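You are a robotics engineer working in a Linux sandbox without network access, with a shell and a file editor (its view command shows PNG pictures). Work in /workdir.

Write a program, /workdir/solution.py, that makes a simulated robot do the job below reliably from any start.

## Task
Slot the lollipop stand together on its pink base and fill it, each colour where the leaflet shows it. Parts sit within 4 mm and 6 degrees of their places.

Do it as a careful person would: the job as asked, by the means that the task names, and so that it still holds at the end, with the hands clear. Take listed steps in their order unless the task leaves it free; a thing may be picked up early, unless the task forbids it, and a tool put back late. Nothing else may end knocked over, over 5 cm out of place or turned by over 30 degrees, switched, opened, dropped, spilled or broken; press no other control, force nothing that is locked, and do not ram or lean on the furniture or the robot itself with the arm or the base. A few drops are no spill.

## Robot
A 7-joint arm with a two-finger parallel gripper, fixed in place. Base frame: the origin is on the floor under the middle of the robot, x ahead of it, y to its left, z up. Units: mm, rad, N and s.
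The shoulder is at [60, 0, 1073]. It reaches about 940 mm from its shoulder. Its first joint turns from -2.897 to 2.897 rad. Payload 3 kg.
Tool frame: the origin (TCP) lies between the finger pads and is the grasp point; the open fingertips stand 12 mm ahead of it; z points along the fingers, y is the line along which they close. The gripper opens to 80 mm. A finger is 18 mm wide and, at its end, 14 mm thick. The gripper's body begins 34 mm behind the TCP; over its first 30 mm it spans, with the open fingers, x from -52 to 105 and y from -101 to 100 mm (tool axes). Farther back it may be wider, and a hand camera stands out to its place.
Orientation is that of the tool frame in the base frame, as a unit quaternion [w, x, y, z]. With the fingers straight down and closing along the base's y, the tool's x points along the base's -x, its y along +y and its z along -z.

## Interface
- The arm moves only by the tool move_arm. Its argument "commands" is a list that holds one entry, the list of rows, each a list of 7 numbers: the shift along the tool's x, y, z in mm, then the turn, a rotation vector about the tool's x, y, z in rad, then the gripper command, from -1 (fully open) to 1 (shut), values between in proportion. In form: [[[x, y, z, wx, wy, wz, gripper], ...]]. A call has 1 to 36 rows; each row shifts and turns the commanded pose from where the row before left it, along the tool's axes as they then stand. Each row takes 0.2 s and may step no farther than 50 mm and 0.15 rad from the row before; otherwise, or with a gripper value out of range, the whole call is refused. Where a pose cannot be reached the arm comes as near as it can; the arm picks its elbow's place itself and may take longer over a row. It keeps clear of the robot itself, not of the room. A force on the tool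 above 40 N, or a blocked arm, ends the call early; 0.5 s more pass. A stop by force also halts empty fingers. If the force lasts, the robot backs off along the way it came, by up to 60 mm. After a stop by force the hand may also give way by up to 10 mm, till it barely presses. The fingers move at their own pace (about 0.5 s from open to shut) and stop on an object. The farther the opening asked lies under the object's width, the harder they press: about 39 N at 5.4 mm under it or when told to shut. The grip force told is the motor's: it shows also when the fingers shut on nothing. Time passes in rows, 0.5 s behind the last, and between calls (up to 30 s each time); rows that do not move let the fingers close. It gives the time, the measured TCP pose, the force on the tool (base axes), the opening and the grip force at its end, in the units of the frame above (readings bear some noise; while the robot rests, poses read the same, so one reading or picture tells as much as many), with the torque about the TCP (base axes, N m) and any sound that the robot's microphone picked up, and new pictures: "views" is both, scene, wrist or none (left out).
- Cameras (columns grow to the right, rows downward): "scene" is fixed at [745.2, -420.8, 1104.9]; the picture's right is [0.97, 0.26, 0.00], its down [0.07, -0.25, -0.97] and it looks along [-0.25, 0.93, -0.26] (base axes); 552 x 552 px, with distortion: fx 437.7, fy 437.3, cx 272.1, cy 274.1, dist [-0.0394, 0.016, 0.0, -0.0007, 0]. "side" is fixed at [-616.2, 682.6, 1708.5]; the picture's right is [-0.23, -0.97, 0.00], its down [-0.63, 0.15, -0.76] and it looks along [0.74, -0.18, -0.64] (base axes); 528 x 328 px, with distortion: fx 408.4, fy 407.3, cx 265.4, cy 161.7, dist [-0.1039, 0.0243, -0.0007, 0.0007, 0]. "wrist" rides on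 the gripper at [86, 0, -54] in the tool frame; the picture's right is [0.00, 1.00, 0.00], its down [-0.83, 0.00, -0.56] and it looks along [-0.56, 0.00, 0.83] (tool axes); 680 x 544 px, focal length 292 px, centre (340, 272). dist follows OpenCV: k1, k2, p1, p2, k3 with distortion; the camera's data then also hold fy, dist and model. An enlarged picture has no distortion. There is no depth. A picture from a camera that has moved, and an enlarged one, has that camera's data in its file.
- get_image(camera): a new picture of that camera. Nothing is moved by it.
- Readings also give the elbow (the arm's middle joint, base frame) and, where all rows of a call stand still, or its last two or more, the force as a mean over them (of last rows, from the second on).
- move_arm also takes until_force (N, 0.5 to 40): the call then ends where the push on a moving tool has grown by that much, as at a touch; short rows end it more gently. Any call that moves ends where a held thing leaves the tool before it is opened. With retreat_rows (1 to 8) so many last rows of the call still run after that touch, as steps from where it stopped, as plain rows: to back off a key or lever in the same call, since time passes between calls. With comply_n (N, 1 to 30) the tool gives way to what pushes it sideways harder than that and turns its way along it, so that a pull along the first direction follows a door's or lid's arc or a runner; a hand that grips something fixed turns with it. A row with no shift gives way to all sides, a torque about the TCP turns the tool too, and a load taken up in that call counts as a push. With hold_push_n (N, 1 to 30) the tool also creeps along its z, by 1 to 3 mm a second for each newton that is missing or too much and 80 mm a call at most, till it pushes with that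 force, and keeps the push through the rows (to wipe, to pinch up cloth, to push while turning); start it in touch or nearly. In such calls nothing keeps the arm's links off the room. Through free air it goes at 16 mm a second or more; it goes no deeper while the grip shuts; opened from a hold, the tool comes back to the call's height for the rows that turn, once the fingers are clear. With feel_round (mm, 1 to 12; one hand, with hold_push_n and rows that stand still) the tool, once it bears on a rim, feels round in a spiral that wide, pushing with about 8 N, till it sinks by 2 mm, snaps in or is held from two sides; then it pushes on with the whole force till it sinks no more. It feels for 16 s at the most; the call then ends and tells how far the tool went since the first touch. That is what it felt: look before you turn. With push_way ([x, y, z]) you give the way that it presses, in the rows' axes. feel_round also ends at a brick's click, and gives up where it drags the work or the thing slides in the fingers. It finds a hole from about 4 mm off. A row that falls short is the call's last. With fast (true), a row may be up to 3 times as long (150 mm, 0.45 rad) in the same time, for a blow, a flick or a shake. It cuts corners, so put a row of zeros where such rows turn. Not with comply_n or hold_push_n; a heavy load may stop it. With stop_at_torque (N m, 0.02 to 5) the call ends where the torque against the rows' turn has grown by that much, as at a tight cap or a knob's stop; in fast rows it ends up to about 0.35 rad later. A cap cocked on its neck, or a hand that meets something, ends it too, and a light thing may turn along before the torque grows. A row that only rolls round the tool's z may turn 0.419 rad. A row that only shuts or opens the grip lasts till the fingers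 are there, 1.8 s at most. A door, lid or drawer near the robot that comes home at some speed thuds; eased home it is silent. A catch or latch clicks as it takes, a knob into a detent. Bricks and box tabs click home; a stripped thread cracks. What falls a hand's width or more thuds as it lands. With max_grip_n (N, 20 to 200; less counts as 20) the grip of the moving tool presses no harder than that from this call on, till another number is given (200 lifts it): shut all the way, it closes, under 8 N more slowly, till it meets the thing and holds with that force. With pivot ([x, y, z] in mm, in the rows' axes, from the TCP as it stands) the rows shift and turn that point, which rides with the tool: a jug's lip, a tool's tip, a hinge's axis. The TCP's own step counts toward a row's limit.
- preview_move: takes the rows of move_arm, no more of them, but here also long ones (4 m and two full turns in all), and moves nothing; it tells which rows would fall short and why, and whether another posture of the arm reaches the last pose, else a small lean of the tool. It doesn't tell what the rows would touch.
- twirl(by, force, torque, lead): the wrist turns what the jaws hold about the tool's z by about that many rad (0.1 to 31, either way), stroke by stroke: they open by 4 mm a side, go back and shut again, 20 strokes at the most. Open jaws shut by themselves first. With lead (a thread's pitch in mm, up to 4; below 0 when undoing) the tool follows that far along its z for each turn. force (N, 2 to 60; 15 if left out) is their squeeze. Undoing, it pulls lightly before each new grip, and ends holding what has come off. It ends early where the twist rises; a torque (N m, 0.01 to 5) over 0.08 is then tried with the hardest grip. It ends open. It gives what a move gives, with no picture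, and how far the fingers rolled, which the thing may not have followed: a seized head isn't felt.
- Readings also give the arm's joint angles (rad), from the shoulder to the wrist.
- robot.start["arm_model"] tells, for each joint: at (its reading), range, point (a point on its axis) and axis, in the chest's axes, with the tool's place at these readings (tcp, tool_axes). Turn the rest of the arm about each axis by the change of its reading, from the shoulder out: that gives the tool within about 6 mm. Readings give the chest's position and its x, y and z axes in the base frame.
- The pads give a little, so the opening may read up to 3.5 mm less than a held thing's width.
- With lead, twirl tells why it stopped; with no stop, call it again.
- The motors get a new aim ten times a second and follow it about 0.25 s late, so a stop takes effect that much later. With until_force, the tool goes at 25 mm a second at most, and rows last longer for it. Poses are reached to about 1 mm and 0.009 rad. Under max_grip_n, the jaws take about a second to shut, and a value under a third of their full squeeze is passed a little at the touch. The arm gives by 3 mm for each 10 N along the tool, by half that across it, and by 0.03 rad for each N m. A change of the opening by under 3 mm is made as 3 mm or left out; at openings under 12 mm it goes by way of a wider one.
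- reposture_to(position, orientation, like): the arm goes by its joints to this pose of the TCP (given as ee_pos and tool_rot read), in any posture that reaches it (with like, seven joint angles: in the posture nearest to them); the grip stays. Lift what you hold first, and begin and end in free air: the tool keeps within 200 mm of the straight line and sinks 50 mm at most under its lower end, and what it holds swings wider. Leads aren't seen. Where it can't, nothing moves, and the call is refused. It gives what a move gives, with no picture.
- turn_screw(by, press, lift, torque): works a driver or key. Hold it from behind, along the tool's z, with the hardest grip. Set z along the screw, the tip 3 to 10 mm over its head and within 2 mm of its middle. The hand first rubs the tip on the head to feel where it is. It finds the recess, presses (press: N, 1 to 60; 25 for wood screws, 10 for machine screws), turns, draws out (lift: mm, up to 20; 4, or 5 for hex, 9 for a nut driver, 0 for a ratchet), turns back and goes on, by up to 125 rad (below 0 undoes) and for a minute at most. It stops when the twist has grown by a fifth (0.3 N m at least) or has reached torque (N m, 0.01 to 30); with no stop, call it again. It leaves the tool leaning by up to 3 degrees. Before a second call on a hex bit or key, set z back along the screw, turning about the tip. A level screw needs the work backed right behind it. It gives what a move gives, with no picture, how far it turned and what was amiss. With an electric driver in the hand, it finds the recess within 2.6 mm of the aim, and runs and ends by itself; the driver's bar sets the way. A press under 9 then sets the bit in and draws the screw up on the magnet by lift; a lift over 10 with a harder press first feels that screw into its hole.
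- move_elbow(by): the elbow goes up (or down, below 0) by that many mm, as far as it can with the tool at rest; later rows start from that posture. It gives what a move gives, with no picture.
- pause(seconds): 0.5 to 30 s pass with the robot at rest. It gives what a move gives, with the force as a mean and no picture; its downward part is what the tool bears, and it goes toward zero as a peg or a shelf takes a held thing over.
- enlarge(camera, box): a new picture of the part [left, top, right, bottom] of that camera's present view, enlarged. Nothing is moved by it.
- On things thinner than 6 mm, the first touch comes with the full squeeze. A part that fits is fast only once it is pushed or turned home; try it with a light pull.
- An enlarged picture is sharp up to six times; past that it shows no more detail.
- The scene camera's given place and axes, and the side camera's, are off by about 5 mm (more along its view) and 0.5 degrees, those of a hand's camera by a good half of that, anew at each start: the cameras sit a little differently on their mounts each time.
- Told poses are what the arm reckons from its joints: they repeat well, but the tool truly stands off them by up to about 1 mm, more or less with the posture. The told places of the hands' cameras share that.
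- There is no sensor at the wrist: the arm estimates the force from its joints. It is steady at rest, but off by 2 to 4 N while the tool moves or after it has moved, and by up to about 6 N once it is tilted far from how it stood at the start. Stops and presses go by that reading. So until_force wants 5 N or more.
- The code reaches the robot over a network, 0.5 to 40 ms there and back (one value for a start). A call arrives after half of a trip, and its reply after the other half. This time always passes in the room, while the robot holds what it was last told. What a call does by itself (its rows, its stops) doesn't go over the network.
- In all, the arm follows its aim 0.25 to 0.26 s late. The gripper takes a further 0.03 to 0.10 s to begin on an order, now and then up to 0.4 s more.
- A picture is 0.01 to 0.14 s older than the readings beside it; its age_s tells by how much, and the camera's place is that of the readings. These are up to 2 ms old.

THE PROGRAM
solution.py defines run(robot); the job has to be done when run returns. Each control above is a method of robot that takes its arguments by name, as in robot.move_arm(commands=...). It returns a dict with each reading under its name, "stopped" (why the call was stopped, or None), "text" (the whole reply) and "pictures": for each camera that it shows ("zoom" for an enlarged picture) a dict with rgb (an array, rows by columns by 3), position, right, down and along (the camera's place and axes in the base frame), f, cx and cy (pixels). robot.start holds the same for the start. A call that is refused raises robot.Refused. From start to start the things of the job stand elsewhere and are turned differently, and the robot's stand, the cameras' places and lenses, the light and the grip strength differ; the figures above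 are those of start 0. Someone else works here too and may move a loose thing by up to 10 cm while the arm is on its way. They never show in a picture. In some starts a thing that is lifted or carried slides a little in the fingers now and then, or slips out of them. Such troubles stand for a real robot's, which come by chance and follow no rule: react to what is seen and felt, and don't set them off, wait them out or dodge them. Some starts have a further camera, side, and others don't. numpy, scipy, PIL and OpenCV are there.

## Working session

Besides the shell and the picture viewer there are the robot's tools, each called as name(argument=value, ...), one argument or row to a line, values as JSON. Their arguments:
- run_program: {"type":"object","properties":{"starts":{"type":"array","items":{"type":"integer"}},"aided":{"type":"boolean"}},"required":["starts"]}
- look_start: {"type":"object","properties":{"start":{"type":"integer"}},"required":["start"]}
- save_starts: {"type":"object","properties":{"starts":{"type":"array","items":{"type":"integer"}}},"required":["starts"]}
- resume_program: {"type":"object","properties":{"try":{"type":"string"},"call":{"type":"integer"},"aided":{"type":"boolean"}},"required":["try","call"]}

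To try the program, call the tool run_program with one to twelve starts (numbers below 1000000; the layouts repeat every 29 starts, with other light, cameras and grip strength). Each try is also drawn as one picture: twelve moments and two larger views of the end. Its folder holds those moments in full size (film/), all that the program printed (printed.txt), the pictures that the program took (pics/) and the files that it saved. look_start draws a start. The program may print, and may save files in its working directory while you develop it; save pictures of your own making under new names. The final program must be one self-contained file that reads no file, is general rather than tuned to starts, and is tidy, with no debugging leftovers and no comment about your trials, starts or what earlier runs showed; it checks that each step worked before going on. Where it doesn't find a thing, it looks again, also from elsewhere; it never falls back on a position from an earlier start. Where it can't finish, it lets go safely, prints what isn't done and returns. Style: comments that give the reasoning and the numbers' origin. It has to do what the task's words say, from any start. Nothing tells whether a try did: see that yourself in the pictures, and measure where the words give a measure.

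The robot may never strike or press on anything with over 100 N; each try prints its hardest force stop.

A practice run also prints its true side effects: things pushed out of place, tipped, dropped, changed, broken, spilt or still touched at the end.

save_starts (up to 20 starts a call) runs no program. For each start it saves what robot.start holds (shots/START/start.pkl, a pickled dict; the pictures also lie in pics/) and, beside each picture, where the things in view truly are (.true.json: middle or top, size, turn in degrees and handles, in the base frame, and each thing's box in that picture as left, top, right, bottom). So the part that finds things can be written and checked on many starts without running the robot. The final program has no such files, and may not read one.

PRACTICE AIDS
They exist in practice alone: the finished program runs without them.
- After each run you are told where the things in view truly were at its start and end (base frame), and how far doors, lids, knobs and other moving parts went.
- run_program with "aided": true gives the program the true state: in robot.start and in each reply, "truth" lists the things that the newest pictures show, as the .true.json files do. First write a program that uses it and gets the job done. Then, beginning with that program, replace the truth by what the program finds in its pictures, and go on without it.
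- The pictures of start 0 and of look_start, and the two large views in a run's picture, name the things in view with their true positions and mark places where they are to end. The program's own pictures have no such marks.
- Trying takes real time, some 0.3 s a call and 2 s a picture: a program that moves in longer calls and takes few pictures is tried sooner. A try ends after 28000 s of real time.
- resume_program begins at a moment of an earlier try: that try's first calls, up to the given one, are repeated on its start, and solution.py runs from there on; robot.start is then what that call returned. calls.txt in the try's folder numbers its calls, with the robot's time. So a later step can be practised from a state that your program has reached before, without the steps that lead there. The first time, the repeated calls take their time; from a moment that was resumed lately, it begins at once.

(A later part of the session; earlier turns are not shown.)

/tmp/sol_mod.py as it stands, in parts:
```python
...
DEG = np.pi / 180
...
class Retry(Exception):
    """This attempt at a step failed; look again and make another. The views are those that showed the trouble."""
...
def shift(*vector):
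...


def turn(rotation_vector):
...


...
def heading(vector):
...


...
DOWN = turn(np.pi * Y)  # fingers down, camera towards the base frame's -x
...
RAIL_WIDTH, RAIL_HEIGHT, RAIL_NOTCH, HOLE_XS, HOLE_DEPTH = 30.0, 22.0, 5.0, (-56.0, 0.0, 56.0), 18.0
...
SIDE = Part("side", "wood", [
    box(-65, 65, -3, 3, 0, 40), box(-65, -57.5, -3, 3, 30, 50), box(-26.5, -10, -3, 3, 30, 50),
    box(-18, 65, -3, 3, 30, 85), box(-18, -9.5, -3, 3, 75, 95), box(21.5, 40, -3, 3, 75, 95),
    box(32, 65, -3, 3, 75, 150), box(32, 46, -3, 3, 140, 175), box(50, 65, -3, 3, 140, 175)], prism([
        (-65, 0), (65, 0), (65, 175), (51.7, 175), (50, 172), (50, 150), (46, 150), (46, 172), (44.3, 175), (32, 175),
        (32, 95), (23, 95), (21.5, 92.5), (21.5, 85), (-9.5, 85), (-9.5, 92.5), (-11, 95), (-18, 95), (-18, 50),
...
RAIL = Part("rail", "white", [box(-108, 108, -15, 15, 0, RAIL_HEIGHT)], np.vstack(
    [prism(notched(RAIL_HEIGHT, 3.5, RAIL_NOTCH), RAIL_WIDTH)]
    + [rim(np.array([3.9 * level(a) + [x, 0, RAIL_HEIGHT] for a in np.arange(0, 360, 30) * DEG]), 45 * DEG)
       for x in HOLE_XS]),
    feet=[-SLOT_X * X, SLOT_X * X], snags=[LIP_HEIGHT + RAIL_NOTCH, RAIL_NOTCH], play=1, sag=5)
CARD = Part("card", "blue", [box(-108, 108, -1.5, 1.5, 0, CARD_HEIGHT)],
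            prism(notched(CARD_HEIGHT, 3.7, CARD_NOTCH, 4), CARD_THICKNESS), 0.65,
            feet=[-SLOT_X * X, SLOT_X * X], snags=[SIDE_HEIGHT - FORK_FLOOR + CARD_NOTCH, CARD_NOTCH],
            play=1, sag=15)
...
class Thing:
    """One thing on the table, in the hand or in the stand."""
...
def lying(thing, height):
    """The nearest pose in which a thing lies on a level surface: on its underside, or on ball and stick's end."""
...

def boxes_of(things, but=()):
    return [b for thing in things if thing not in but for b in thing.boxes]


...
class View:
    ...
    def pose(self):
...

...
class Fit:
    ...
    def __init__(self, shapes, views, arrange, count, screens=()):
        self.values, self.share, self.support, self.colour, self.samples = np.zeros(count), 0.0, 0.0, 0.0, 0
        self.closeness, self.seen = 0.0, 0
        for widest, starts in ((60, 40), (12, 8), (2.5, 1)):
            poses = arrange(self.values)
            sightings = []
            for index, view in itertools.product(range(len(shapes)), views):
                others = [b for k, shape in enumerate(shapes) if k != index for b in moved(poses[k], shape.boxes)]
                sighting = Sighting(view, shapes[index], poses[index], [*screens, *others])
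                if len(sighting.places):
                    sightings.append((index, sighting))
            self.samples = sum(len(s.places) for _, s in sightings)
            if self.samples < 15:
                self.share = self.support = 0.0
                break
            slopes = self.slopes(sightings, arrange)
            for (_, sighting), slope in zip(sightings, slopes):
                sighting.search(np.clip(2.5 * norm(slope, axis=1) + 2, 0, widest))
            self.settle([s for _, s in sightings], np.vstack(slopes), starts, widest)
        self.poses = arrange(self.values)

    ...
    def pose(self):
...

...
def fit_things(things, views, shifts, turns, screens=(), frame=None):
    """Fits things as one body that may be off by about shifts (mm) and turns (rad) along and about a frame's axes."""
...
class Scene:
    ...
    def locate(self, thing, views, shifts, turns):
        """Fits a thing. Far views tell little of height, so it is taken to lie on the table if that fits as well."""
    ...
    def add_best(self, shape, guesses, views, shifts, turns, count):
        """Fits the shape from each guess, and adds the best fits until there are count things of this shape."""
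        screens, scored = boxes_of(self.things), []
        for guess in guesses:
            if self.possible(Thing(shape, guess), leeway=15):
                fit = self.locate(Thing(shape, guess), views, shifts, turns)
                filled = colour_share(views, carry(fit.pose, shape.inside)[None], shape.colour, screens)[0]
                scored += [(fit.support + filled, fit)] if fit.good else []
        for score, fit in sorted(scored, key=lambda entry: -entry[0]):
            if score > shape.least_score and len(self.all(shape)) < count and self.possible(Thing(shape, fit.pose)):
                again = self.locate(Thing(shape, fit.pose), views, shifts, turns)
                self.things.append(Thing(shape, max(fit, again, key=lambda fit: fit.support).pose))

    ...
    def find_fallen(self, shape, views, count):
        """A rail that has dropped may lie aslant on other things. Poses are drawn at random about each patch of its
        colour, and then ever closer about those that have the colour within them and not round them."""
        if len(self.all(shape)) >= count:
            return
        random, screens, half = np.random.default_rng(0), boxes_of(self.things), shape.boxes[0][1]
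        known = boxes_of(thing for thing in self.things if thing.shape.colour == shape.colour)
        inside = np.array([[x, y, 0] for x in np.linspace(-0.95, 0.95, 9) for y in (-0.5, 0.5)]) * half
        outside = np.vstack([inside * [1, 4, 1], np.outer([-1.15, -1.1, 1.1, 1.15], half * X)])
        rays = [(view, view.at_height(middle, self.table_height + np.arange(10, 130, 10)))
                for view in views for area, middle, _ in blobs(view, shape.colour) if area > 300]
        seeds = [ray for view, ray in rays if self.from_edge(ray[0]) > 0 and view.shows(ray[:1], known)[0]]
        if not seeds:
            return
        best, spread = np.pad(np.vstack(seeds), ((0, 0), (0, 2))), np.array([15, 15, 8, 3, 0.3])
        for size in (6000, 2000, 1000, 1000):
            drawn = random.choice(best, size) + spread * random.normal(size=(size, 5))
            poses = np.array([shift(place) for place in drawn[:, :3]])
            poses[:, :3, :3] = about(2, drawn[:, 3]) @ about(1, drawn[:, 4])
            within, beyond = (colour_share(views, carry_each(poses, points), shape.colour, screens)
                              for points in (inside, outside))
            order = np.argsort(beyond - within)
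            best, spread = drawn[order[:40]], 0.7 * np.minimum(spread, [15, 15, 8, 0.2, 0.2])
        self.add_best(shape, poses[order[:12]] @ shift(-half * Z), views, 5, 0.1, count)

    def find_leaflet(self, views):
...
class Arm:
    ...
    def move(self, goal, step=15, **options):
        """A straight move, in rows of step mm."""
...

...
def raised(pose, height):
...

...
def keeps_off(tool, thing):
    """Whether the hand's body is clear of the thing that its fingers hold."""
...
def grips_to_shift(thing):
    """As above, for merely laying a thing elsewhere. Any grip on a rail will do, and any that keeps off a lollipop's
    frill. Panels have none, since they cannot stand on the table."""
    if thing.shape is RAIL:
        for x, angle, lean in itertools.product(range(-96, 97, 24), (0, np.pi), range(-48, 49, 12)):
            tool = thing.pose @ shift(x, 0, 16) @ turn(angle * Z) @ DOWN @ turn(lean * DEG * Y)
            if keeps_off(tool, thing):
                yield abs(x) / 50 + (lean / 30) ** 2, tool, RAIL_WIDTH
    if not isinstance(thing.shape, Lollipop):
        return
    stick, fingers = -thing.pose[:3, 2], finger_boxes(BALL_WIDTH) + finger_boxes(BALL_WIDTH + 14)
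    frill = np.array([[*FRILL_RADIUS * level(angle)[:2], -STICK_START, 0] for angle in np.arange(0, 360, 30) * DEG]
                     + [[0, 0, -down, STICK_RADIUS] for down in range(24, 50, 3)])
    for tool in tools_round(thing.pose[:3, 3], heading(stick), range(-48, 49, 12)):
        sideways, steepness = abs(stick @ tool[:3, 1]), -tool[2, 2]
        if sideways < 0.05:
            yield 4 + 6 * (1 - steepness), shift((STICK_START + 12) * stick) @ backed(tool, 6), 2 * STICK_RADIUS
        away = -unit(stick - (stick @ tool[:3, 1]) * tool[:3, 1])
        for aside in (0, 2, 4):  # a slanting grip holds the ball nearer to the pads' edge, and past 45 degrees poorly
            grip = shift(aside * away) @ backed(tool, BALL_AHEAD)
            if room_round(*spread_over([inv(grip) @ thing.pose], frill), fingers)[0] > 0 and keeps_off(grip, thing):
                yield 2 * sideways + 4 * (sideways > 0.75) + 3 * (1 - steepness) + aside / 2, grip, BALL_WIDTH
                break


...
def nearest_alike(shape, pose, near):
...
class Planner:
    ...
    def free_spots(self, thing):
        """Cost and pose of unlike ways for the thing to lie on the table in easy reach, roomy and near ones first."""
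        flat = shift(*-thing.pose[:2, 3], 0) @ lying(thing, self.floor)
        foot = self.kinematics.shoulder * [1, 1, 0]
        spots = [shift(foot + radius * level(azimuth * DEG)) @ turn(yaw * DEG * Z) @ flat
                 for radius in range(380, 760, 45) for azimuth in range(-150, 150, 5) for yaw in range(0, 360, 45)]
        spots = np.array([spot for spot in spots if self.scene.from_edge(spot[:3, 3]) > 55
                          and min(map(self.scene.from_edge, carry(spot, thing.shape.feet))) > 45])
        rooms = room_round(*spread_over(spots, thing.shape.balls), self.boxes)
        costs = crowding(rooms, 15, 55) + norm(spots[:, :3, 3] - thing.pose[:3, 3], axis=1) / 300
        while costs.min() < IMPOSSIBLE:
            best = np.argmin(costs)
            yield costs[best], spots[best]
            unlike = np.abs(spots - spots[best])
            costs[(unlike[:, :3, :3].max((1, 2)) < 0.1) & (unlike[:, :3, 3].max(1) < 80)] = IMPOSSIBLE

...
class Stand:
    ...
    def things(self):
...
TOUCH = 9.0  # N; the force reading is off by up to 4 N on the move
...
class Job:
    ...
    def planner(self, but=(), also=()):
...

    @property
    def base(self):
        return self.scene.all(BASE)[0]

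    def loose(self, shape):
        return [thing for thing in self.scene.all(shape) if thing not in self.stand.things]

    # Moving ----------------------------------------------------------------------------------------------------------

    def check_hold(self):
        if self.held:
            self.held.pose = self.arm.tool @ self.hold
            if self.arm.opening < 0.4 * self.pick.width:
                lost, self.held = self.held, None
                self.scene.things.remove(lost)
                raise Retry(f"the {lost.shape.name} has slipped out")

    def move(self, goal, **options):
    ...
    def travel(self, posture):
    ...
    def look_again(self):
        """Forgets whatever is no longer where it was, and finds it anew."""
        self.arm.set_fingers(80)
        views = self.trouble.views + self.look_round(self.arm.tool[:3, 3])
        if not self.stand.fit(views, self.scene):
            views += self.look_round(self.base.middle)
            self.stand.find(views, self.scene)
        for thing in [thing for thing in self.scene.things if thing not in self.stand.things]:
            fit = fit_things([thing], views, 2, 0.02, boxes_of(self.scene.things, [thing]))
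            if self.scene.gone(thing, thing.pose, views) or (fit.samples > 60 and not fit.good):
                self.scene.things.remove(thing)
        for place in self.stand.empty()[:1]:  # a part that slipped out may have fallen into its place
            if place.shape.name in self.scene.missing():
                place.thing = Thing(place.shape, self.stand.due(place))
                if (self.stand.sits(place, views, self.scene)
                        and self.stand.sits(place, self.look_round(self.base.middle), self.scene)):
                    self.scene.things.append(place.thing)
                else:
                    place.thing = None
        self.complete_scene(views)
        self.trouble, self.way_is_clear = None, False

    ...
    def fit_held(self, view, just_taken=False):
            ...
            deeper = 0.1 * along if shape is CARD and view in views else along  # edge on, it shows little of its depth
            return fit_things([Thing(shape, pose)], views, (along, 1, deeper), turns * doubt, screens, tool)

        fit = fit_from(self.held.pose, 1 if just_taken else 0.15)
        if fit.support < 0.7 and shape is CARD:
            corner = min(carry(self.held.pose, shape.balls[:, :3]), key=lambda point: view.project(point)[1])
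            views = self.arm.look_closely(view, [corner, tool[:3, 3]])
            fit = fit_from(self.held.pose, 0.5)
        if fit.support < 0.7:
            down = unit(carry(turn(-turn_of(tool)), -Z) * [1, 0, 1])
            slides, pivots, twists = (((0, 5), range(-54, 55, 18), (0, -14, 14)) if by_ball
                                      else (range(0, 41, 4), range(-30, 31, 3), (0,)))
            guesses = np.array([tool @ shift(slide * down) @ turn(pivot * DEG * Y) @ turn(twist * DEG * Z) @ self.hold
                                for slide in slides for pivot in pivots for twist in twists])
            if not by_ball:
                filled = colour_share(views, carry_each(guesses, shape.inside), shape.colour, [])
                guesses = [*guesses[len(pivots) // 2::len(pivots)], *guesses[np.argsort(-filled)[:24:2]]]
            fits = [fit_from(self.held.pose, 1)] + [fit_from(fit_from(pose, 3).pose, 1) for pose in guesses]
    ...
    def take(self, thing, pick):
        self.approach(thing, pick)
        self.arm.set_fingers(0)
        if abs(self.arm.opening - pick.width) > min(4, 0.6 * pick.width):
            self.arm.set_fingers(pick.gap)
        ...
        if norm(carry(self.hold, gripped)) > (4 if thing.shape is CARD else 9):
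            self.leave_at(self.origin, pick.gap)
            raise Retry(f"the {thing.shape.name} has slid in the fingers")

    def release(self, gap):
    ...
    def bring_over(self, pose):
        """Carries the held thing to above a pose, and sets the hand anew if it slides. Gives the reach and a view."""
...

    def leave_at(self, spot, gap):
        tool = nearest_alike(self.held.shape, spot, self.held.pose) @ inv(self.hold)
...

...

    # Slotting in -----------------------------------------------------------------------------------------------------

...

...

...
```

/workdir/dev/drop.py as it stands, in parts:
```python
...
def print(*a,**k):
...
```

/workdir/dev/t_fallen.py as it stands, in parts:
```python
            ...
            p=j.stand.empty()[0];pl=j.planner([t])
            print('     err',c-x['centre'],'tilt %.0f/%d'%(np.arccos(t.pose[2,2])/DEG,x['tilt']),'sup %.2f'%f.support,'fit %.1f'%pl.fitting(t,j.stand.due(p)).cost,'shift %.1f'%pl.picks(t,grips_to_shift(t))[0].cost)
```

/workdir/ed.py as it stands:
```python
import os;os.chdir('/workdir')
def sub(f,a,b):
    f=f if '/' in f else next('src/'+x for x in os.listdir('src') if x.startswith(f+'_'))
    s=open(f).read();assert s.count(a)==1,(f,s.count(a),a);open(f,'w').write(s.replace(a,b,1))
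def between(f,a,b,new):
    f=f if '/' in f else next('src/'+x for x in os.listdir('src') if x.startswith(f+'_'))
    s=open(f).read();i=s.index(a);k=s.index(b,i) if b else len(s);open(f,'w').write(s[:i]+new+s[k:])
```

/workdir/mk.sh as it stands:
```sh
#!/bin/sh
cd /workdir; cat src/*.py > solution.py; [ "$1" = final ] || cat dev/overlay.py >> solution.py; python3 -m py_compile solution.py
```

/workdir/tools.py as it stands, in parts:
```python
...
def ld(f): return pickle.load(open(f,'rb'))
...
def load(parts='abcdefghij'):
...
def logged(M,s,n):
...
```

run_program(
  starts=[3,7,10,14,20],
  aided=true,
)

```text
start 3: the program ran to its end; ended at 440 s after 275 calls; force stops 0; side effects: none; picture: runs/036_start3/film.png
truly, at the start (base frame, mm): stand base middle [578.0, 456.0, 752.0], turned -44.0 degrees; stepped side middle [333.0, 643.0, 833.0], turned -13.0 degrees; stepped side middle [421.0, 668.0, 833.0], turned 167.0 degrees; drilled rail middle [221.0, 539.0, 751.0], turned 130.0 degrees; drilled rail middle [502.0, 335.0, 751.0], turned -41.0 degrees; header card middle [362.0, 591.0, 792.0], turned -13.0 degrees; red lollipop middle [671.0, 142.0, 748.0], turned 43.0 degrees; yellow lollipop middle [485.0, 247.0, 749.0], turned 17.0 degrees; green lollipop middle [867.0, 148.0, 748.0], turned 134.0 degrees; green lollipop middle [847.0, 233.0, 748.0], turned 173.0 degrees; red lollipop middle [588.0, 157.0, 748.0], turned 41.0 degrees; yellow lollipop middle [729.0, 370.0, 748.0], turned -74.0 degrees; panel holder middle [372.0, 634.0, 753.0], turned -13.0 degrees
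truly, at the end (base frame, mm): stand base middle [578.0, 456.0, 752.0], turned -44.0 degrees; stepped side middle [512.0, 520.0, 837.0], turned 46.0 degrees; stepped side middle [645.0, 393.0, 837.0], turned 46.0 degrees; drilled rail middle [436.0, 451.0, 757.0], turned 135.0 degrees; drilled rail middle [549.0, 426.0, 796.0], turned -44.0 degrees; header card middle [362.0, 591.0, 792.0], turned -13.0 degrees; red lollipop middle [816.0, -39.0, 748.0], turned -40.0 degrees; yellow lollipop middle [468.0, 245.0, 749.0], turned 160.0 degrees; green lollipop middle [682.0, 30.0, 748.0], turned -134.0 degrees; green lollipop middle [788.0, 37.0, 748.0], turned 162.0 degrees; red lollipop middle [588.0, 157.0, 748.0], turned 41.0 degrees; yellow lollipop middle [365.0, 451.0, 749.0], turned -29.0 degrees; drilled block middle [714.0, 219.0, 754.0], turned -45.0 degrees; panel holder middle [372.0, 634.0, 753.0], turned -13.0 degrees

start 7: the program ran to its end; ended at 548 s after 344 calls; force stops 0; side effects: none; picture: runs/036_start7/film.png
truly, at the start (base frame, mm): stand base middle [558.0, 361.0, 752.0], turned -45.0 degrees; stepped side middle [377.0, 610.0, 833.0], turned -70.0 degrees; stepped side middle [446.0, 550.0, 833.0], turned 110.0 degrees; drilled rail middle [283.0, 435.0, 751.0], turned -54.0 degrees; drilled rail middle [441.0, 213.0, 751.0], turned 138.0 degrees; header card middle [350.0, 557.0, 792.0], turned -70.0 degrees; red lollipop middle [824.0, 206.0, 748.0], turned 140.0 degrees; yellow lollipop middle [668.0, 456.0, 748.0], turned -73.0 degrees; green lollipop middle [898.0, 138.0, 748.0], turned 100.0 degrees; green lollipop middle [450.0, 290.0, 748.0], turned -147.0 degrees; red lollipop middle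 [821.0, 21.0, 748.0], turned 124.0 degrees; yellow lollipop middle [560.0, 124.0, 748.0], turned 144.0 degrees; drilled block middle [714.0, 149.0, 754.0], turned -45.0 degrees; panel holder middle [391.0, 572.0, 753.0], turned -70.0 degrees
truly, at the end (base frame, mm): stand base middle [558.0, 361.0, 752.0], turned -45.0 degrees; stepped side middle [494.0, 426.0, 837.0], turned 45.0 degrees; stepped side middle [624.0, 296.0, 837.0], turned 45.0 degrees; drilled rail middle [563.0, 366.0, 841.0], turned -45.0 degrees; drilled rail middle [530.0, 332.0, 796.0], turned 135.0 degrees; header card middle [350.0, 557.0, 792.0], turned -70.0 degrees; red lollipop middle [821.0, 22.0, 748.0], turned -40.0 degrees; yellow lollipop middle [242.0, 654.0, 748.0], turned -29.0 degrees; green lollipop middle [102.0, 590.0, 748.0], turned 10.0 degrees; green lollipop middle [635.0, 23.0, 748.0], turned -147.0 degrees; red lollipop middle [738.0, -64.0, 748.0], turned -101.0 degrees; yellow lollipop middle [560.0, 124.0, 748.0], turned 144.0 degrees; panel holder middle [391.0, 572.0, 753.0], turned -70.0 degrees; drilled block middle [714.0, 149.0, 754.0], turned -45.0 degrees; leaflet middle [946.0, 351.0, 873.0], turned -42.0 degrees

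start 10: the program ran to its end; ended at 1057 s after 598 calls; force stops 0; side effects: none; picture: runs/036_start10/film.png
truly, at the start (base frame, mm): stand base middle [452.0, 605.0, 752.0], turned 46.0 degrees; stepped side middle [122.0, 717.0, 833.0], turned -48.0 degrees; stepped side middle [208.0, 687.0, 833.0], turned 132.0 degrees; drilled rail middle [-13.0, 645.0, 751.0], turned 148.0 degrees; drilled rail middle [279.0, 384.0, 751.0], turned -13.0 degrees; header card middle [116.0, 658.0, 792.0], turned -48.0 degrees; red lollipop middle [601.0, 108.0, 748.0], turned 117.0 degrees; yellow lollipop middle [457.0, 371.0, 748.0], turned -71.0 degrees; green lollipop middle [634.0, 324.0, 748.0], turned -179.0 degrees; green lollipop middle [459.0, 412.0, 748.0], turned -42.0 degrees; red lollipop middle [744.0, 222.0, 748.0], turned -175.0 degrees; yellow lollipop middle [410.0, 199.0, 748.0], turned -100.0 degrees; drilled block middle [536.0, 273.0, 754.0], turned -51.0 degrees
truly, at the end (base frame, mm): stand base middle [452.0, 605.0, 752.0], turned 46.0 degrees; stepped side middle [387.0, 539.0, 837.0], turned 136.0 degrees; stepped side middle [516.0, 671.0, 837.0], turned 136.0 degrees; drilled rail middle [259.0, 427.0, 751.0], turned -179.0 degrees; drilled rail middle [482.0, 575.0, 796.0], turned -134.0 degrees; header card middle [116.0, 658.0, 792.0], turned -48.0 degrees; red lollipop middle [601.0, 108.0, 748.0], turned 117.0 degrees; yellow lollipop middle [457.0, 371.0, 748.0], turned -71.0 degrees; green lollipop middle [705.0, 89.0, 748.0], turned 1.0 degrees; green lollipop middle [335.0, 296.0, 748.0], turned -75.0 degrees; red lollipop middle [740.0, 218.0, 748.0], turned -129.0 degrees; yellow lollipop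 middle [410.0, 199.0, 748.0], turned -100.0 degrees; panel holder middle [148.0, 687.0, 753.0], turned -48.0 degrees; drilled block middle [536.0, 273.0, 754.0], turned -51.0 degrees

start 14: the program ran to its end; ended at 186 s after 103 calls; force stops 0; side effects: none; picture: runs/036_start14/film.png
truly, at the start (base frame, mm): stand base middle [482.0, 356.0, 752.0], turned -41.0 degrees; stepped side middle [267.0, 599.0, 833.0], turned -58.0 degrees; stepped side middle [346.0, 555.0, 833.0], turned 122.0 degrees; drilled rail middle [204.0, 459.0, 751.0], turned 142.0 degrees; drilled rail middle [364.0, 220.0, 751.0], turned -53.0 degrees; header card middle [250.0, 542.0, 792.0], turned -58.0 degrees; red lollipop middle [810.0, 112.0, 748.0], turned 101.0 degrees; yellow lollipop middle [682.0, 302.0, 748.0], turned -30.0 degrees; green lollipop middle [535.0, 53.0, 748.0], turned 176.0 degrees; green lollipop middle [610.0, 56.0, 748.0], turned -140.0 degrees; red lollipop middle [757.0, 211.0, 748.0], turned 133.0 degrees; yellow lollipop middle [494.0, 146.0, 748.0], turned -42.0 degrees; panel holder middle [288.0, 565.0, 753.0], turned -58.0 degrees; drilled block middle [643.0, 148.0, 754.0], turned -45.0 degrees
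truly, at the end (base frame, mm): stand base middle [482.0, 356.0, 752.0], turned -41.0 degrees; stepped side middle [267.0, 599.0, 833.0], turned -58.0 degrees; stepped side middle [346.0, 555.0, 833.0], turned 122.0 degrees; drilled rail middle [142.0, 463.0, 751.0], turned 142.0 degrees; drilled rail middle [364.0, 220.0, 751.0], turned -53.0 degrees; header card middle [250.0, 542.0, 792.0], turned -58.0 degrees; red lollipop middle [810.0, 112.0, 748.0], turned 101.0 degrees; yellow lollipop middle [682.0, 302.0, 748.0], turned -30.0 degrees; green lollipop middle [535.0, 53.0, 748.0], turned 176.0 degrees; green lollipop middle [626.0, 20.0, 749.0], turned -149.0 degrees; red lollipop middle [733.0, -115.0, 748.0], turned -91.0 degrees; yellow lollipop middle [494.0, 146.0, 748.0], turned -42.0 degrees; drilled block middle [643.0, 148.0, 754.0], turned -45.0 degrees; leaflet middle [891.0, 381.0, 873.0], turned -31.0 degrees

start 20: the program ran to its end; ended at 1178 s after 642 calls; force stops 0; side effects: none; picture: runs/036_start20/film.png
truly, at the start (base frame, mm): stand base middle [548.0, 440.0, 752.0], turned -51.0 degrees; stepped side middle [312.0, 680.0, 833.0], turned -29.0 degrees; stepped side middle [403.0, 680.0, 833.0], turned 151.0 degrees; drilled rail middle [197.0, 620.0, 751.0], turned -52.0 degrees; drilled rail middle [397.0, 377.0, 751.0], turned 139.0 degrees; header card middle [326.0, 622.0, 792.0], turned -29.0 degrees; red lollipop middle [865.0, 148.0, 748.0], turned -44.0 degrees; yellow lollipop middle [781.0, 436.0, 749.0], turned -128.0 degrees; green lollipop middle [830.0, 270.0, 748.0], turned 143.0 degrees; green lollipop middle [522.0, 225.0, 748.0], turned -167.0 degrees; red lollipop middle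 [691.0, 74.0, 748.0], turned -43.0 degrees; yellow lollipop middle [608.0, 158.0, 748.0], turned -87.0 degrees; panel holder middle [347.0, 661.0, 753.0], turned -29.0 degrees
truly, at the end (base frame, mm): stand base middle [548.0, 440.0, 752.0], turned -51.0 degrees; stepped side middle [490.0, 512.0, 837.0], turned 39.0 degrees; stepped side middle [606.0, 368.0, 837.0], turned 39.0 degrees; drilled rail middle [162.0, 685.0, 751.0], turned 47.0 degrees; drilled rail middle [447.0, 372.0, 755.0], turned 131.0 degrees; header card middle [326.0, 622.0, 792.0], turned -29.0 degrees; red lollipop middle [865.0, 148.0, 748.0], turned -44.0 degrees; yellow lollipop middle [586.0, 261.0, 748.0], turned -38.0 degrees; green lollipop middle [796.0, 31.0, 748.0], turned 8.0 degrees; green lollipop middle [522.0, 225.0, 748.0], turned -167.0 degrees; red lollipop middle [691.0, 74.0, 748.0], turned -43.0 degrees; yellow lollipop middle [608.0, 158.0, 748.0], turned -87.0 degrees; panel holder middle [347.0, 661.0, 753.0], turned -29.0 degrees; drilled block middle [714.0, 219.0, 754.0], turned -45.0 degrees
```

```bash
cd /workdir && ./mk.sh; grep -E "DROPPED|PRINT|Error" runs/036_*/log.txt | grep -vE "slipped out|not in place|calls" | sed 's/runs.036_start//;s/.log.txt//' | cut -c1-120 | uniq -c -f3 | head -70; tail -32 runs/036_start14/log.txt | grep -v "not in place" | cut -c1-160
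```

```text
      1 10:  238 c154 DROPPED from [462.4 555.5 919.4] [(751.0, 0), (791.0, 8)]
      1 10:  378 c235 DROPPED from [462.1 555.  818. ] [(751.0, 0), (801.0, 0)]
      1 10:  479 c298 DROPPED from [136.2 695.  880.8] [(777.0, 180), (796.0, 0)]
      1 10:  549 c336 DROPPED from [203.6 389.  798.4] [(751.0, 180), (796.0, 0)]
      4 10:  580 c353 PRINT Trying again: the rail is not where it was
      1 10:  844 c494 PRINT Trying again: the back rail does not go in
      3 10:  911 c530 PRINT Trying again: the rail is not where it was
      1 10: 1056 c598 PRINT Not finished: the same step keeps failing.
      1 14:   94 c52  DROPPED from [ 66.5 521.8 755.5] [(751.0, 0)]
      1 14:  186 c103 PRINT Not finished: there is no room for the green lollipop.
      1 20:  239 c138 PRINT Trying again: the side has slid in the fingers
      1 20:  333 c198 DROPPED from [531.2 393.6 900.4] [(751.0, 0), (755.0, 90)]
      8 20:  400 c235 PRINT Trying again: the rail is not where it was
      1 20:  972 c528 DROPPED from [125.8 648.6 856.7] [(751.0, 0), (755.0, 90)]
      4 20: 1017 c553 PRINT Trying again: the rail is not where it was
      1 20: 1178 c642 PRINT Not finished: the same step keeps failing.
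      1 3:  351 c219 DROPPED from [530.4 445.4 835.5] [(751.0, 0), (796.0, 0)]
      1 3:  415 c261 DROPPED from [504.1 485.7 921.1] [(757.0, 104), (796.0, 0)]
      1 3:  440 c275 PRINT Not finished: the rail cannot be reached.
      1 7:  439 c269 DROPPED from [470.9 213.7 840.8] [(751.0, 0)]
      1 7:  548 c344 PRINT Not finished: enough.
  120 c61      fit red lo 1 v [15] sup 0.90 col 0.98 n 74 d [-0.  -0.   0.2] [ 0.1 -0.1 -0. ] err [-0.7  1.   1.4] 81
  123 c63      fit red lo 1 v [16] sup 0.89 col 0.93 n 66 d [ 0.1 -0.2  0.2] [-0.2  0.2 -0.1] err [-0.6  0.8  1.5] 81
  123 c63      fit red lo 1 v [16] sup 0.89 col 0.94 n 66 d [-0.  -0.   0.3] [-0.  0.  0.] err [-0.6  0.8  1.4] 81
  128 c69      held red lo v 19 sup 0.58 first 0.87/2 slid [-0.1 -0.  -0. ] [0.  0.9 0.2] err [-0.1  0.8  1.3] 82 op 25.2
  139 c78      held red lo v 22 sup 0.66 first 0.91/2 slid [ 0.  -0.5  0.1] [ 0. -0. -0.] err [-0.2 -0.3  0.5] 81 op 25.2
  146 c80     ! move_arm stopped in row 25: TOUCH {} [0.7, -0.3, 1.2] 25.2
  146 c81  RELEASE [ 1.6 -0.6  1.4]
  151 c84  laid True
  151 c84  LAY green lollipop
  151 c84  TAKE green lollipop [588.   79.9 754.7] cost 3.6 gap 40 rise 50 z [ 0.2  4.1 -9.1] cpu 41
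  168 c92      fit green  1 v [23] sup 0.92 col 0.85 n 51 d [ 0.2  0.6 -0.2] [-0.3 -0.3 -0. ] err [-0.8  1.1  1.4] 81
  168 c92      fit green  1 v [23] sup 0.89 col 0.86 n 51 d [-0. -0. -0.] [-0.1 -0.1  0. ] err [-0.9  1.1  1.1] 81
  171 c94      fit green  1 v [24] sup 0.66 col 0.80 n 35 d [ 0.8  1.2 -0.2] [0.1 0.  1.1] err [-0.2  2.1  0.9] 81
  171 c94      fit green  1 v [24] sup 0.63 col 0.82 n 35 d [ 0.   0.  -0.1] [-0. -0.  0.] err [-0.2  2.1  1. ] 81
  171 c94      fit green  1 v [24] sup 0.91 col 0.80 n 42 d [1.1 0.8 3.2] [-3.3 -3.2  1.2] err [-0.   1.8  3.3] 81
  171 c94      fit green  1 v [24] sup 0.63 col 0.82 n 35 d [ 0.   0.1 -0.1] [-0. -0. -0.] err [-0.2  2.1  1. ] 81
  176 c99      held green  v 26 sup 0.82 first 0.40/87 slid [-5.9 -0.8  1.9] [ 8.2 44.8 12. ] err [ -1.6  12.8 -20.7] 82 op 26.7
  181 c100 RELEASE [ 0.5 -0.4  0.3]
  186 c103 PRINT Not finished: there is no room for the green lollipop.
  186 c103 END [('ste', 0), ('ste', 0), ('hea', 0), ('gre', 82)]
  186 c103 PRINT t 186.3 calls 103 pics 26 cpu 46
```

```bash
cd /workdir && cat show.py; python3 show.py 036_start14 25 26 x0.9
```

```text
import sys;from tools import *
import cv2
M=load();s=sys.argv[1];ims=[];sc=1.0
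for a in sys.argv[2:]:
    if a.startswith('x'): sc=float(a[1:]);continue
    v,th,D=logged(M,s,int(a.rstrip('r')));im=overlay(M,v,[] if a.endswith('r') else th,sc);cv2.putText(im,a,(5,20),0,.7,(0,255,255),2);ims.append(im)
montage(ims,'v/m.png',max(1,int(2100/(680*sc))))
```

View /workdir/v/m.png

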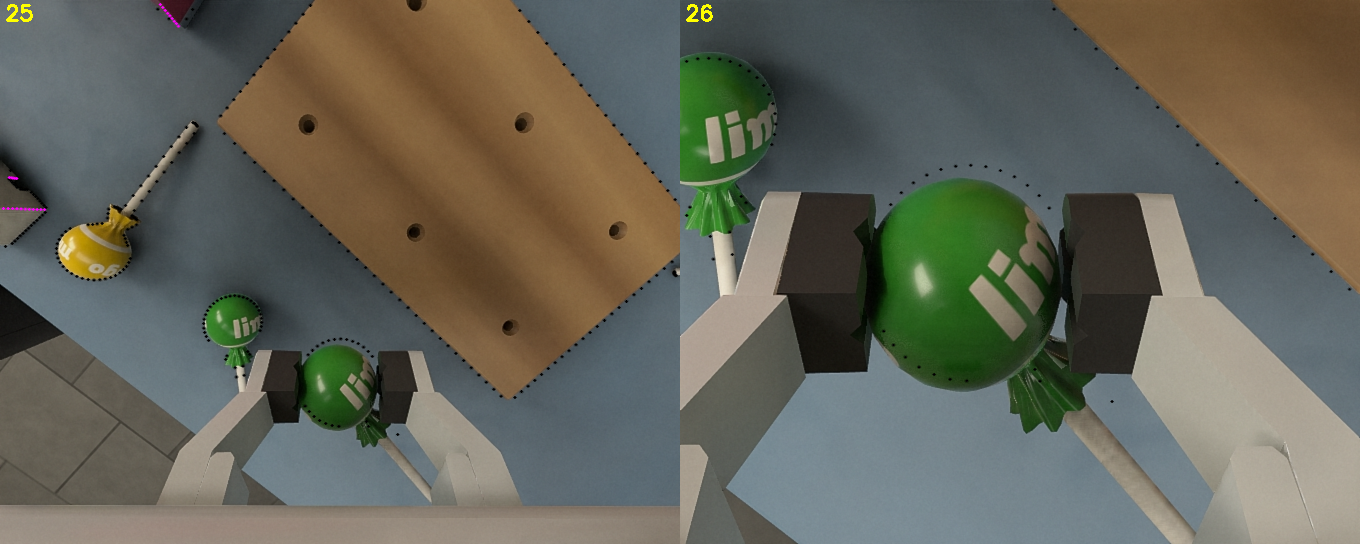

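```bash
cd /workdir && cat > e_tmp.py <<'EOF'
from ed import *
sub('c', '''def boxes_of(things''', '''def rolled(pose, angle):
    """A rail's pose, turned about its length."""
    return pose @ shift(RAIL_HEIGHT / 2 * Z) @ turn(angle * X) @ shift(-RAIL_HEIGHT / 2 * Z)


def quarters_over(thing):
    """By how many quarter turns a rail has rolled over."""
    return round(np.arctan2(*thing.pose[2, 1:3]) / (np.pi / 2)) if thing.shape is RAIL else 0


def tipping(rail, height):
    """The pose in which a rail that has rolled over is let go for it to tip back by a quarter turn: 10 degrees past
    its balance, and as low as the slanting hand allows."""
    quarters = quarters_over(rail)
    roll, clearance = (44, 40) if abs(quarters) == 1 else (116, 75)
    upright = shift(*rail.pose[:2, 3], height + clearance) @ turn(heading(rail.pose[:3, 0]) * Z)
    return rolled(upright, np.sign(quarters) * roll * DEG)


def boxes_of(things''')
sub('d', "self.closeness, self.seen = 0.0, 0\n", "self.closeness, self.seen = 0.0, 0\n")
sub('e', '''                fit = self.locate(Thing(shape, guess), views, shifts, turns)
''', '''                ways_up = [guess, rolled(guess, np.pi)] if shape is RAIL else [guess]  # holes and notches tell which
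                fit = max((self.locate(Thing(shape, pose), views, shifts, turns) for pose in ways_up),
                          key=lambda fit: fit.closeness * fit.samples)
''')
sub('e', '''        self.add_best(shape, poses[order[:12]] @ shift(-half * Z), views, 5, 0.1, count)
''', '''        guesses = [rolled(poses[index] @ shift(-half * Z), k * np.pi / 6) for k, index in enumerate(order[:18])]
        self.add_best(shape, guesses, views, 5, 0.1, count)
''')
between('g', '''    if thing.shape is RAIL:
        for x, angle, lean in''', '''    if not isinstance(thing.shape, Lollipop):
        return
''', '''    if thing.shape is RAIL:
        quarters = quarters_over(thing)
        width, height = (RAIL_HEIGHT, 20) if quarters % 2 else (RAIL_WIDTH, 16)
        for x, angle, lean in itertools.product(range(-96, 97, 24), (0, np.pi), range(-48, 49, 12)):
            tool = (rolled(thing.pose, -quarters * np.pi / 2) @ shift(x, 0, height) @ turn(angle * Z) @ DOWN
                    @ turn(lean * DEG * Y))
            if keeps_off(tool, thing):
                yield abs(x) / 50 + (lean / 30) ** 2, tool, width
''')
sub('g', "@ lying(thing, self.floor)\n", "@ (tipping if quarters_over(thing) else lying)(thing, self.floor)\n")
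sub('i', '''        if fit.support < 0.7:
            down = ''', '''        if fit.support < 0.7 and not (by_ball and self.hold[0, 2] > 0.3):  # a stick that points away shows too little
            down = ''')
between('i', '    def leave_at(self', '    # Slotting in', '''    def leave_at(self, tool, gap):
        """Goes down towards a pose of the hand until the held thing is borne, and lets go."""
        self.move(raised(tool, max(0, self.arm.tool[2, 3] - tool[2, 3])))
        self.move(raised(tool, -30), step=2.5, until_force=TOUCH)
        self.move(raised(self.arm.tool, 0.3))  # takes the strain off it
        self.release(gap)

    def put_down(self, *spots):
        """Sets the held thing down: at a given spot if that can be done, else at a free one or where it came from."""
        thing = self.held
        free = () if thing.shape in (SIDE, CARD) else itertools.islice(self.planner().free_spots(thing), 40)
        for spot in itertools.chain(spots, (spot for _, spot in free), [self.origin]):
            drop, _ = self.bring_over(spot)
            if drop and quarters_over(Thing(thing.shape, self.origin)):
                self.move(drop.tool, step=8)
                self.release(drop.gap)
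                raise self.lost(thing, "had to be tipped over")
            if drop:
                return self.leave_at(nearest_alike(thing.shape, spot, thing.pose) @ inv(self.hold), drop.gap)
        self.travel(self.pick.laden)
        self.leave_at(self.pick.tool, self.pick.gap)
        raise self.lost(thing, "has turned in the fingers")

''')
sub('i', "self.leave_at(self.origin, pick.gap)", "self.leave_at(self.origin @ inv(self.hold), pick.gap)")
sub('i', '''                lost, self.held = self.held, None
                self.scene.things.remove(lost)
                raise Retry(f"the {lost.shape.name} has slipped out")
''', '''                thing, self.held = self.held, None
                raise self.lost(thing, "has slipped out")
''')
sub('i', '''            self.scene.things.remove(thing)
            raise Retry(f"the {thing.shape.name} had to be pushed into the open")
''', '''            raise self.lost(thing, "had to be pushed into the open")
''')
sub('i', '''    # Moving ---''', '''    def lost(self, thing, why):
        """Forgets a thing whose place is no longer known, and gives the Retry that has it looked for."""
        self.scene.things.remove(thing)
        return Retry(f"the {thing.shape.name} {why}")

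    # Moving ---''')
EOF
python3 e_tmp.py && rm e_tmp.py; ./mk.sh; python3 dev/lint.py; sed -i "s/'shift %.1f'%pl.picks(t,grips_to_shift(t))\[0\].cost)/'shift %.1f'%pl.picks(t,grips_to_shift(t))[0].cost,quarters_over(t) and pl.shifting(t,cheapest(map(pl.for_arm,pl.picks(t,grips_to_shift(t))))[:12],j.stand.due(p),pl)[0].cost)/" dev/t_fallen.py
cat > /tmp/t3.py <<'EOF'
import sys,os,re,time;sys.path.insert(0,'/workdir')
from tools import *
np.set_printoptions(precision=2,suppress=True,linewidth=200)
M=load();from sol_mod import *
out=[]
for d in sorted(glob.glob('/workdir/runs/03[23456]*')+glob.glob('/workdir/runs/027*')):
    s=os.path.basename(d)
    n=next((n for n in range(2,40) if os.path.exists(f'{d}/v{n:03d}.pkl') and len(ld(f'{d}/v{n:03d}.pkl')['things'])>1),None)
    if not n: continue
    V=[logged(M,s,k)[0] for k in range(4,n)];v,th,D=logged(M,s,n)
    for w in V: w.camera=v.camera
    for t in th:
        if t.shape is RAIL:
            sc=boxes_of([x for x in th if x is not t and not isinstance(x.shape,Lollipop)])
            a,b=(fit_things([Thing(RAIL,p)],V,(6,6,.5),(.003,.003,.05),sc) for p in (t.pose,rolled(t.pose,np.pi)));out.append(a.closeness*a.samples/b.closeness/b.samples)
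print(len(out),np.sort(out)[:10],np.median(out))
EOF
export OMP_NUM_THREADS=1; python3 /tmp/t3.py > /tmp/o3 & sleep 3; python3 dev/t_fallen.py 036 035_start10 035_start3; wait; cat /tmp/o3
```

```text
unused {'rim'}
unknown attr set()
long [] lines 2040
035_start10 [28, 29, 30] slab 1 fallen 0 1.5s [(751.0, 0)]
     err [-0.8  1.  -0.2] tilt 180/0 sup 0.67 fit 1000.0 shift 1.1 2.5640228264992344
035_start10 [34, 35, 36] slab 1 fallen 0 1.0s [(751.0, 0), (751.0, 180)]
     err [-0.4  0.3 -0.6] tilt 180/180 sup 0.90 fit 1000.0 shift 2.1 4.793239546919862
035_start10 [40, 41, 42] slab 0 fallen 1 12.0s [(751.0, 180), (792.0, 9)]
     err [-0.9 -0.2 -0.4] tilt 9/9 sup 1.00 fit 1.3 shift 0.0 0
035_start3 [30, 31, 32] slab 0 fallen 1 11.3s [(751.0, 0), (796.0, 0)]
     err [ 1.3 -1.3  1.2] tilt 180/0 sup 0.71 fit 1000.0 shift 3.2 5.007499537383671
035_start3 [39, 40, 41] slab 1 fallen 0 1.0s [(751.0, 0), (796.0, 0)]
     err [ 1.7 -0.2  0.8] tilt 0/0 sup 0.88 fit 1.2 shift 0.9 0
035_start3 [49, 50, 51] slab 0 fallen 1 11.0s [(767.0, 38), (796.0, 0)]
     err [ 1.3 -1.5 -0. ] tilt 39/38 sup 1.00 fit 1000.0 shift 1000.0 0
036_start10 [44, 45, 46] slab 0 fallen 1 10.6s [(751.0, 0), (791.0, 8)]
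     err [-0.4  1.  -1. ] tilt 9/8 sup 1.00 fit 1.4 shift 0.0 0
036_start10 [69, 70, 71] slab 1 fallen 0 0.9s [(751.0, 0), (796.0, 0)]
     err [-0.3  0.6 -0.6] tilt 0/0 sup 0.77 fit 2.5 shift 0.6 0
036_start10 [75, 76, 77] slab 0 fallen 1 10.8s [(777.0, 180), (796.0, 0)]
     err [-1.2  0.6 -0. ] tilt 177/180 sup 0.87 fit 1000.0 shift 1000.0 1000.0
036_start10 [82, 83, 84] slab 1 fallen 0 1.1s [(751.0, 180), (796.0, 0)]
     err [-0.6  0.6 -0.4] tilt 180/180 sup 0.84 fit 1000.0 shift 0.0 1.352577360178329
036_start20 [49, 50, 51] slab 1 fallen 0 0.9s [(751.0, 0), (755.0, 90)]
     err [ 2.4  2.  -2.9] tilt 180/90 sup 0.79 fit 1000.0 shift 2.3 3.79903211973305
036_start20 [107, 108, 109] slab 1 fallen 0 0.9s [(751.0, 0), (755.0, 90)]
     err [-0.7  0.8  0.3] tilt 0/0 sup 0.91 fit 1.0 shift 0.0 0
036_start3 [56, 57, 58] slab 0 fallen 1 10.9s [(751.0, 0), (796.0, 0)]
     err [ 1.7 -1.3  2.9] tilt 0/0 sup 0.98 fit 3.9 shift 3.2 0
036_start3 [65, 66, 67] slab 1 fallen 0 1.1s [(757.0, 104), (796.0, 0)]
     err [ 1.4 -1.7 -3.1] tilt 180/104 sup 0.58 fit 1000.0 shift 1000.0 1000.0
036_start7 [68, 69, 70] slab 1 fallen 0 1.1s [(751.0, 0)]
     err [-0.7  1.5  0.7] tilt 180/0 sup 0.64 fit 1000.0 shift 0.0 1.2145388500889083
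106 [0.89 0.91 0.92 0.94 0.95 0.95 0.96 0.96 0.96 0.97] 1.0525588629735296
```

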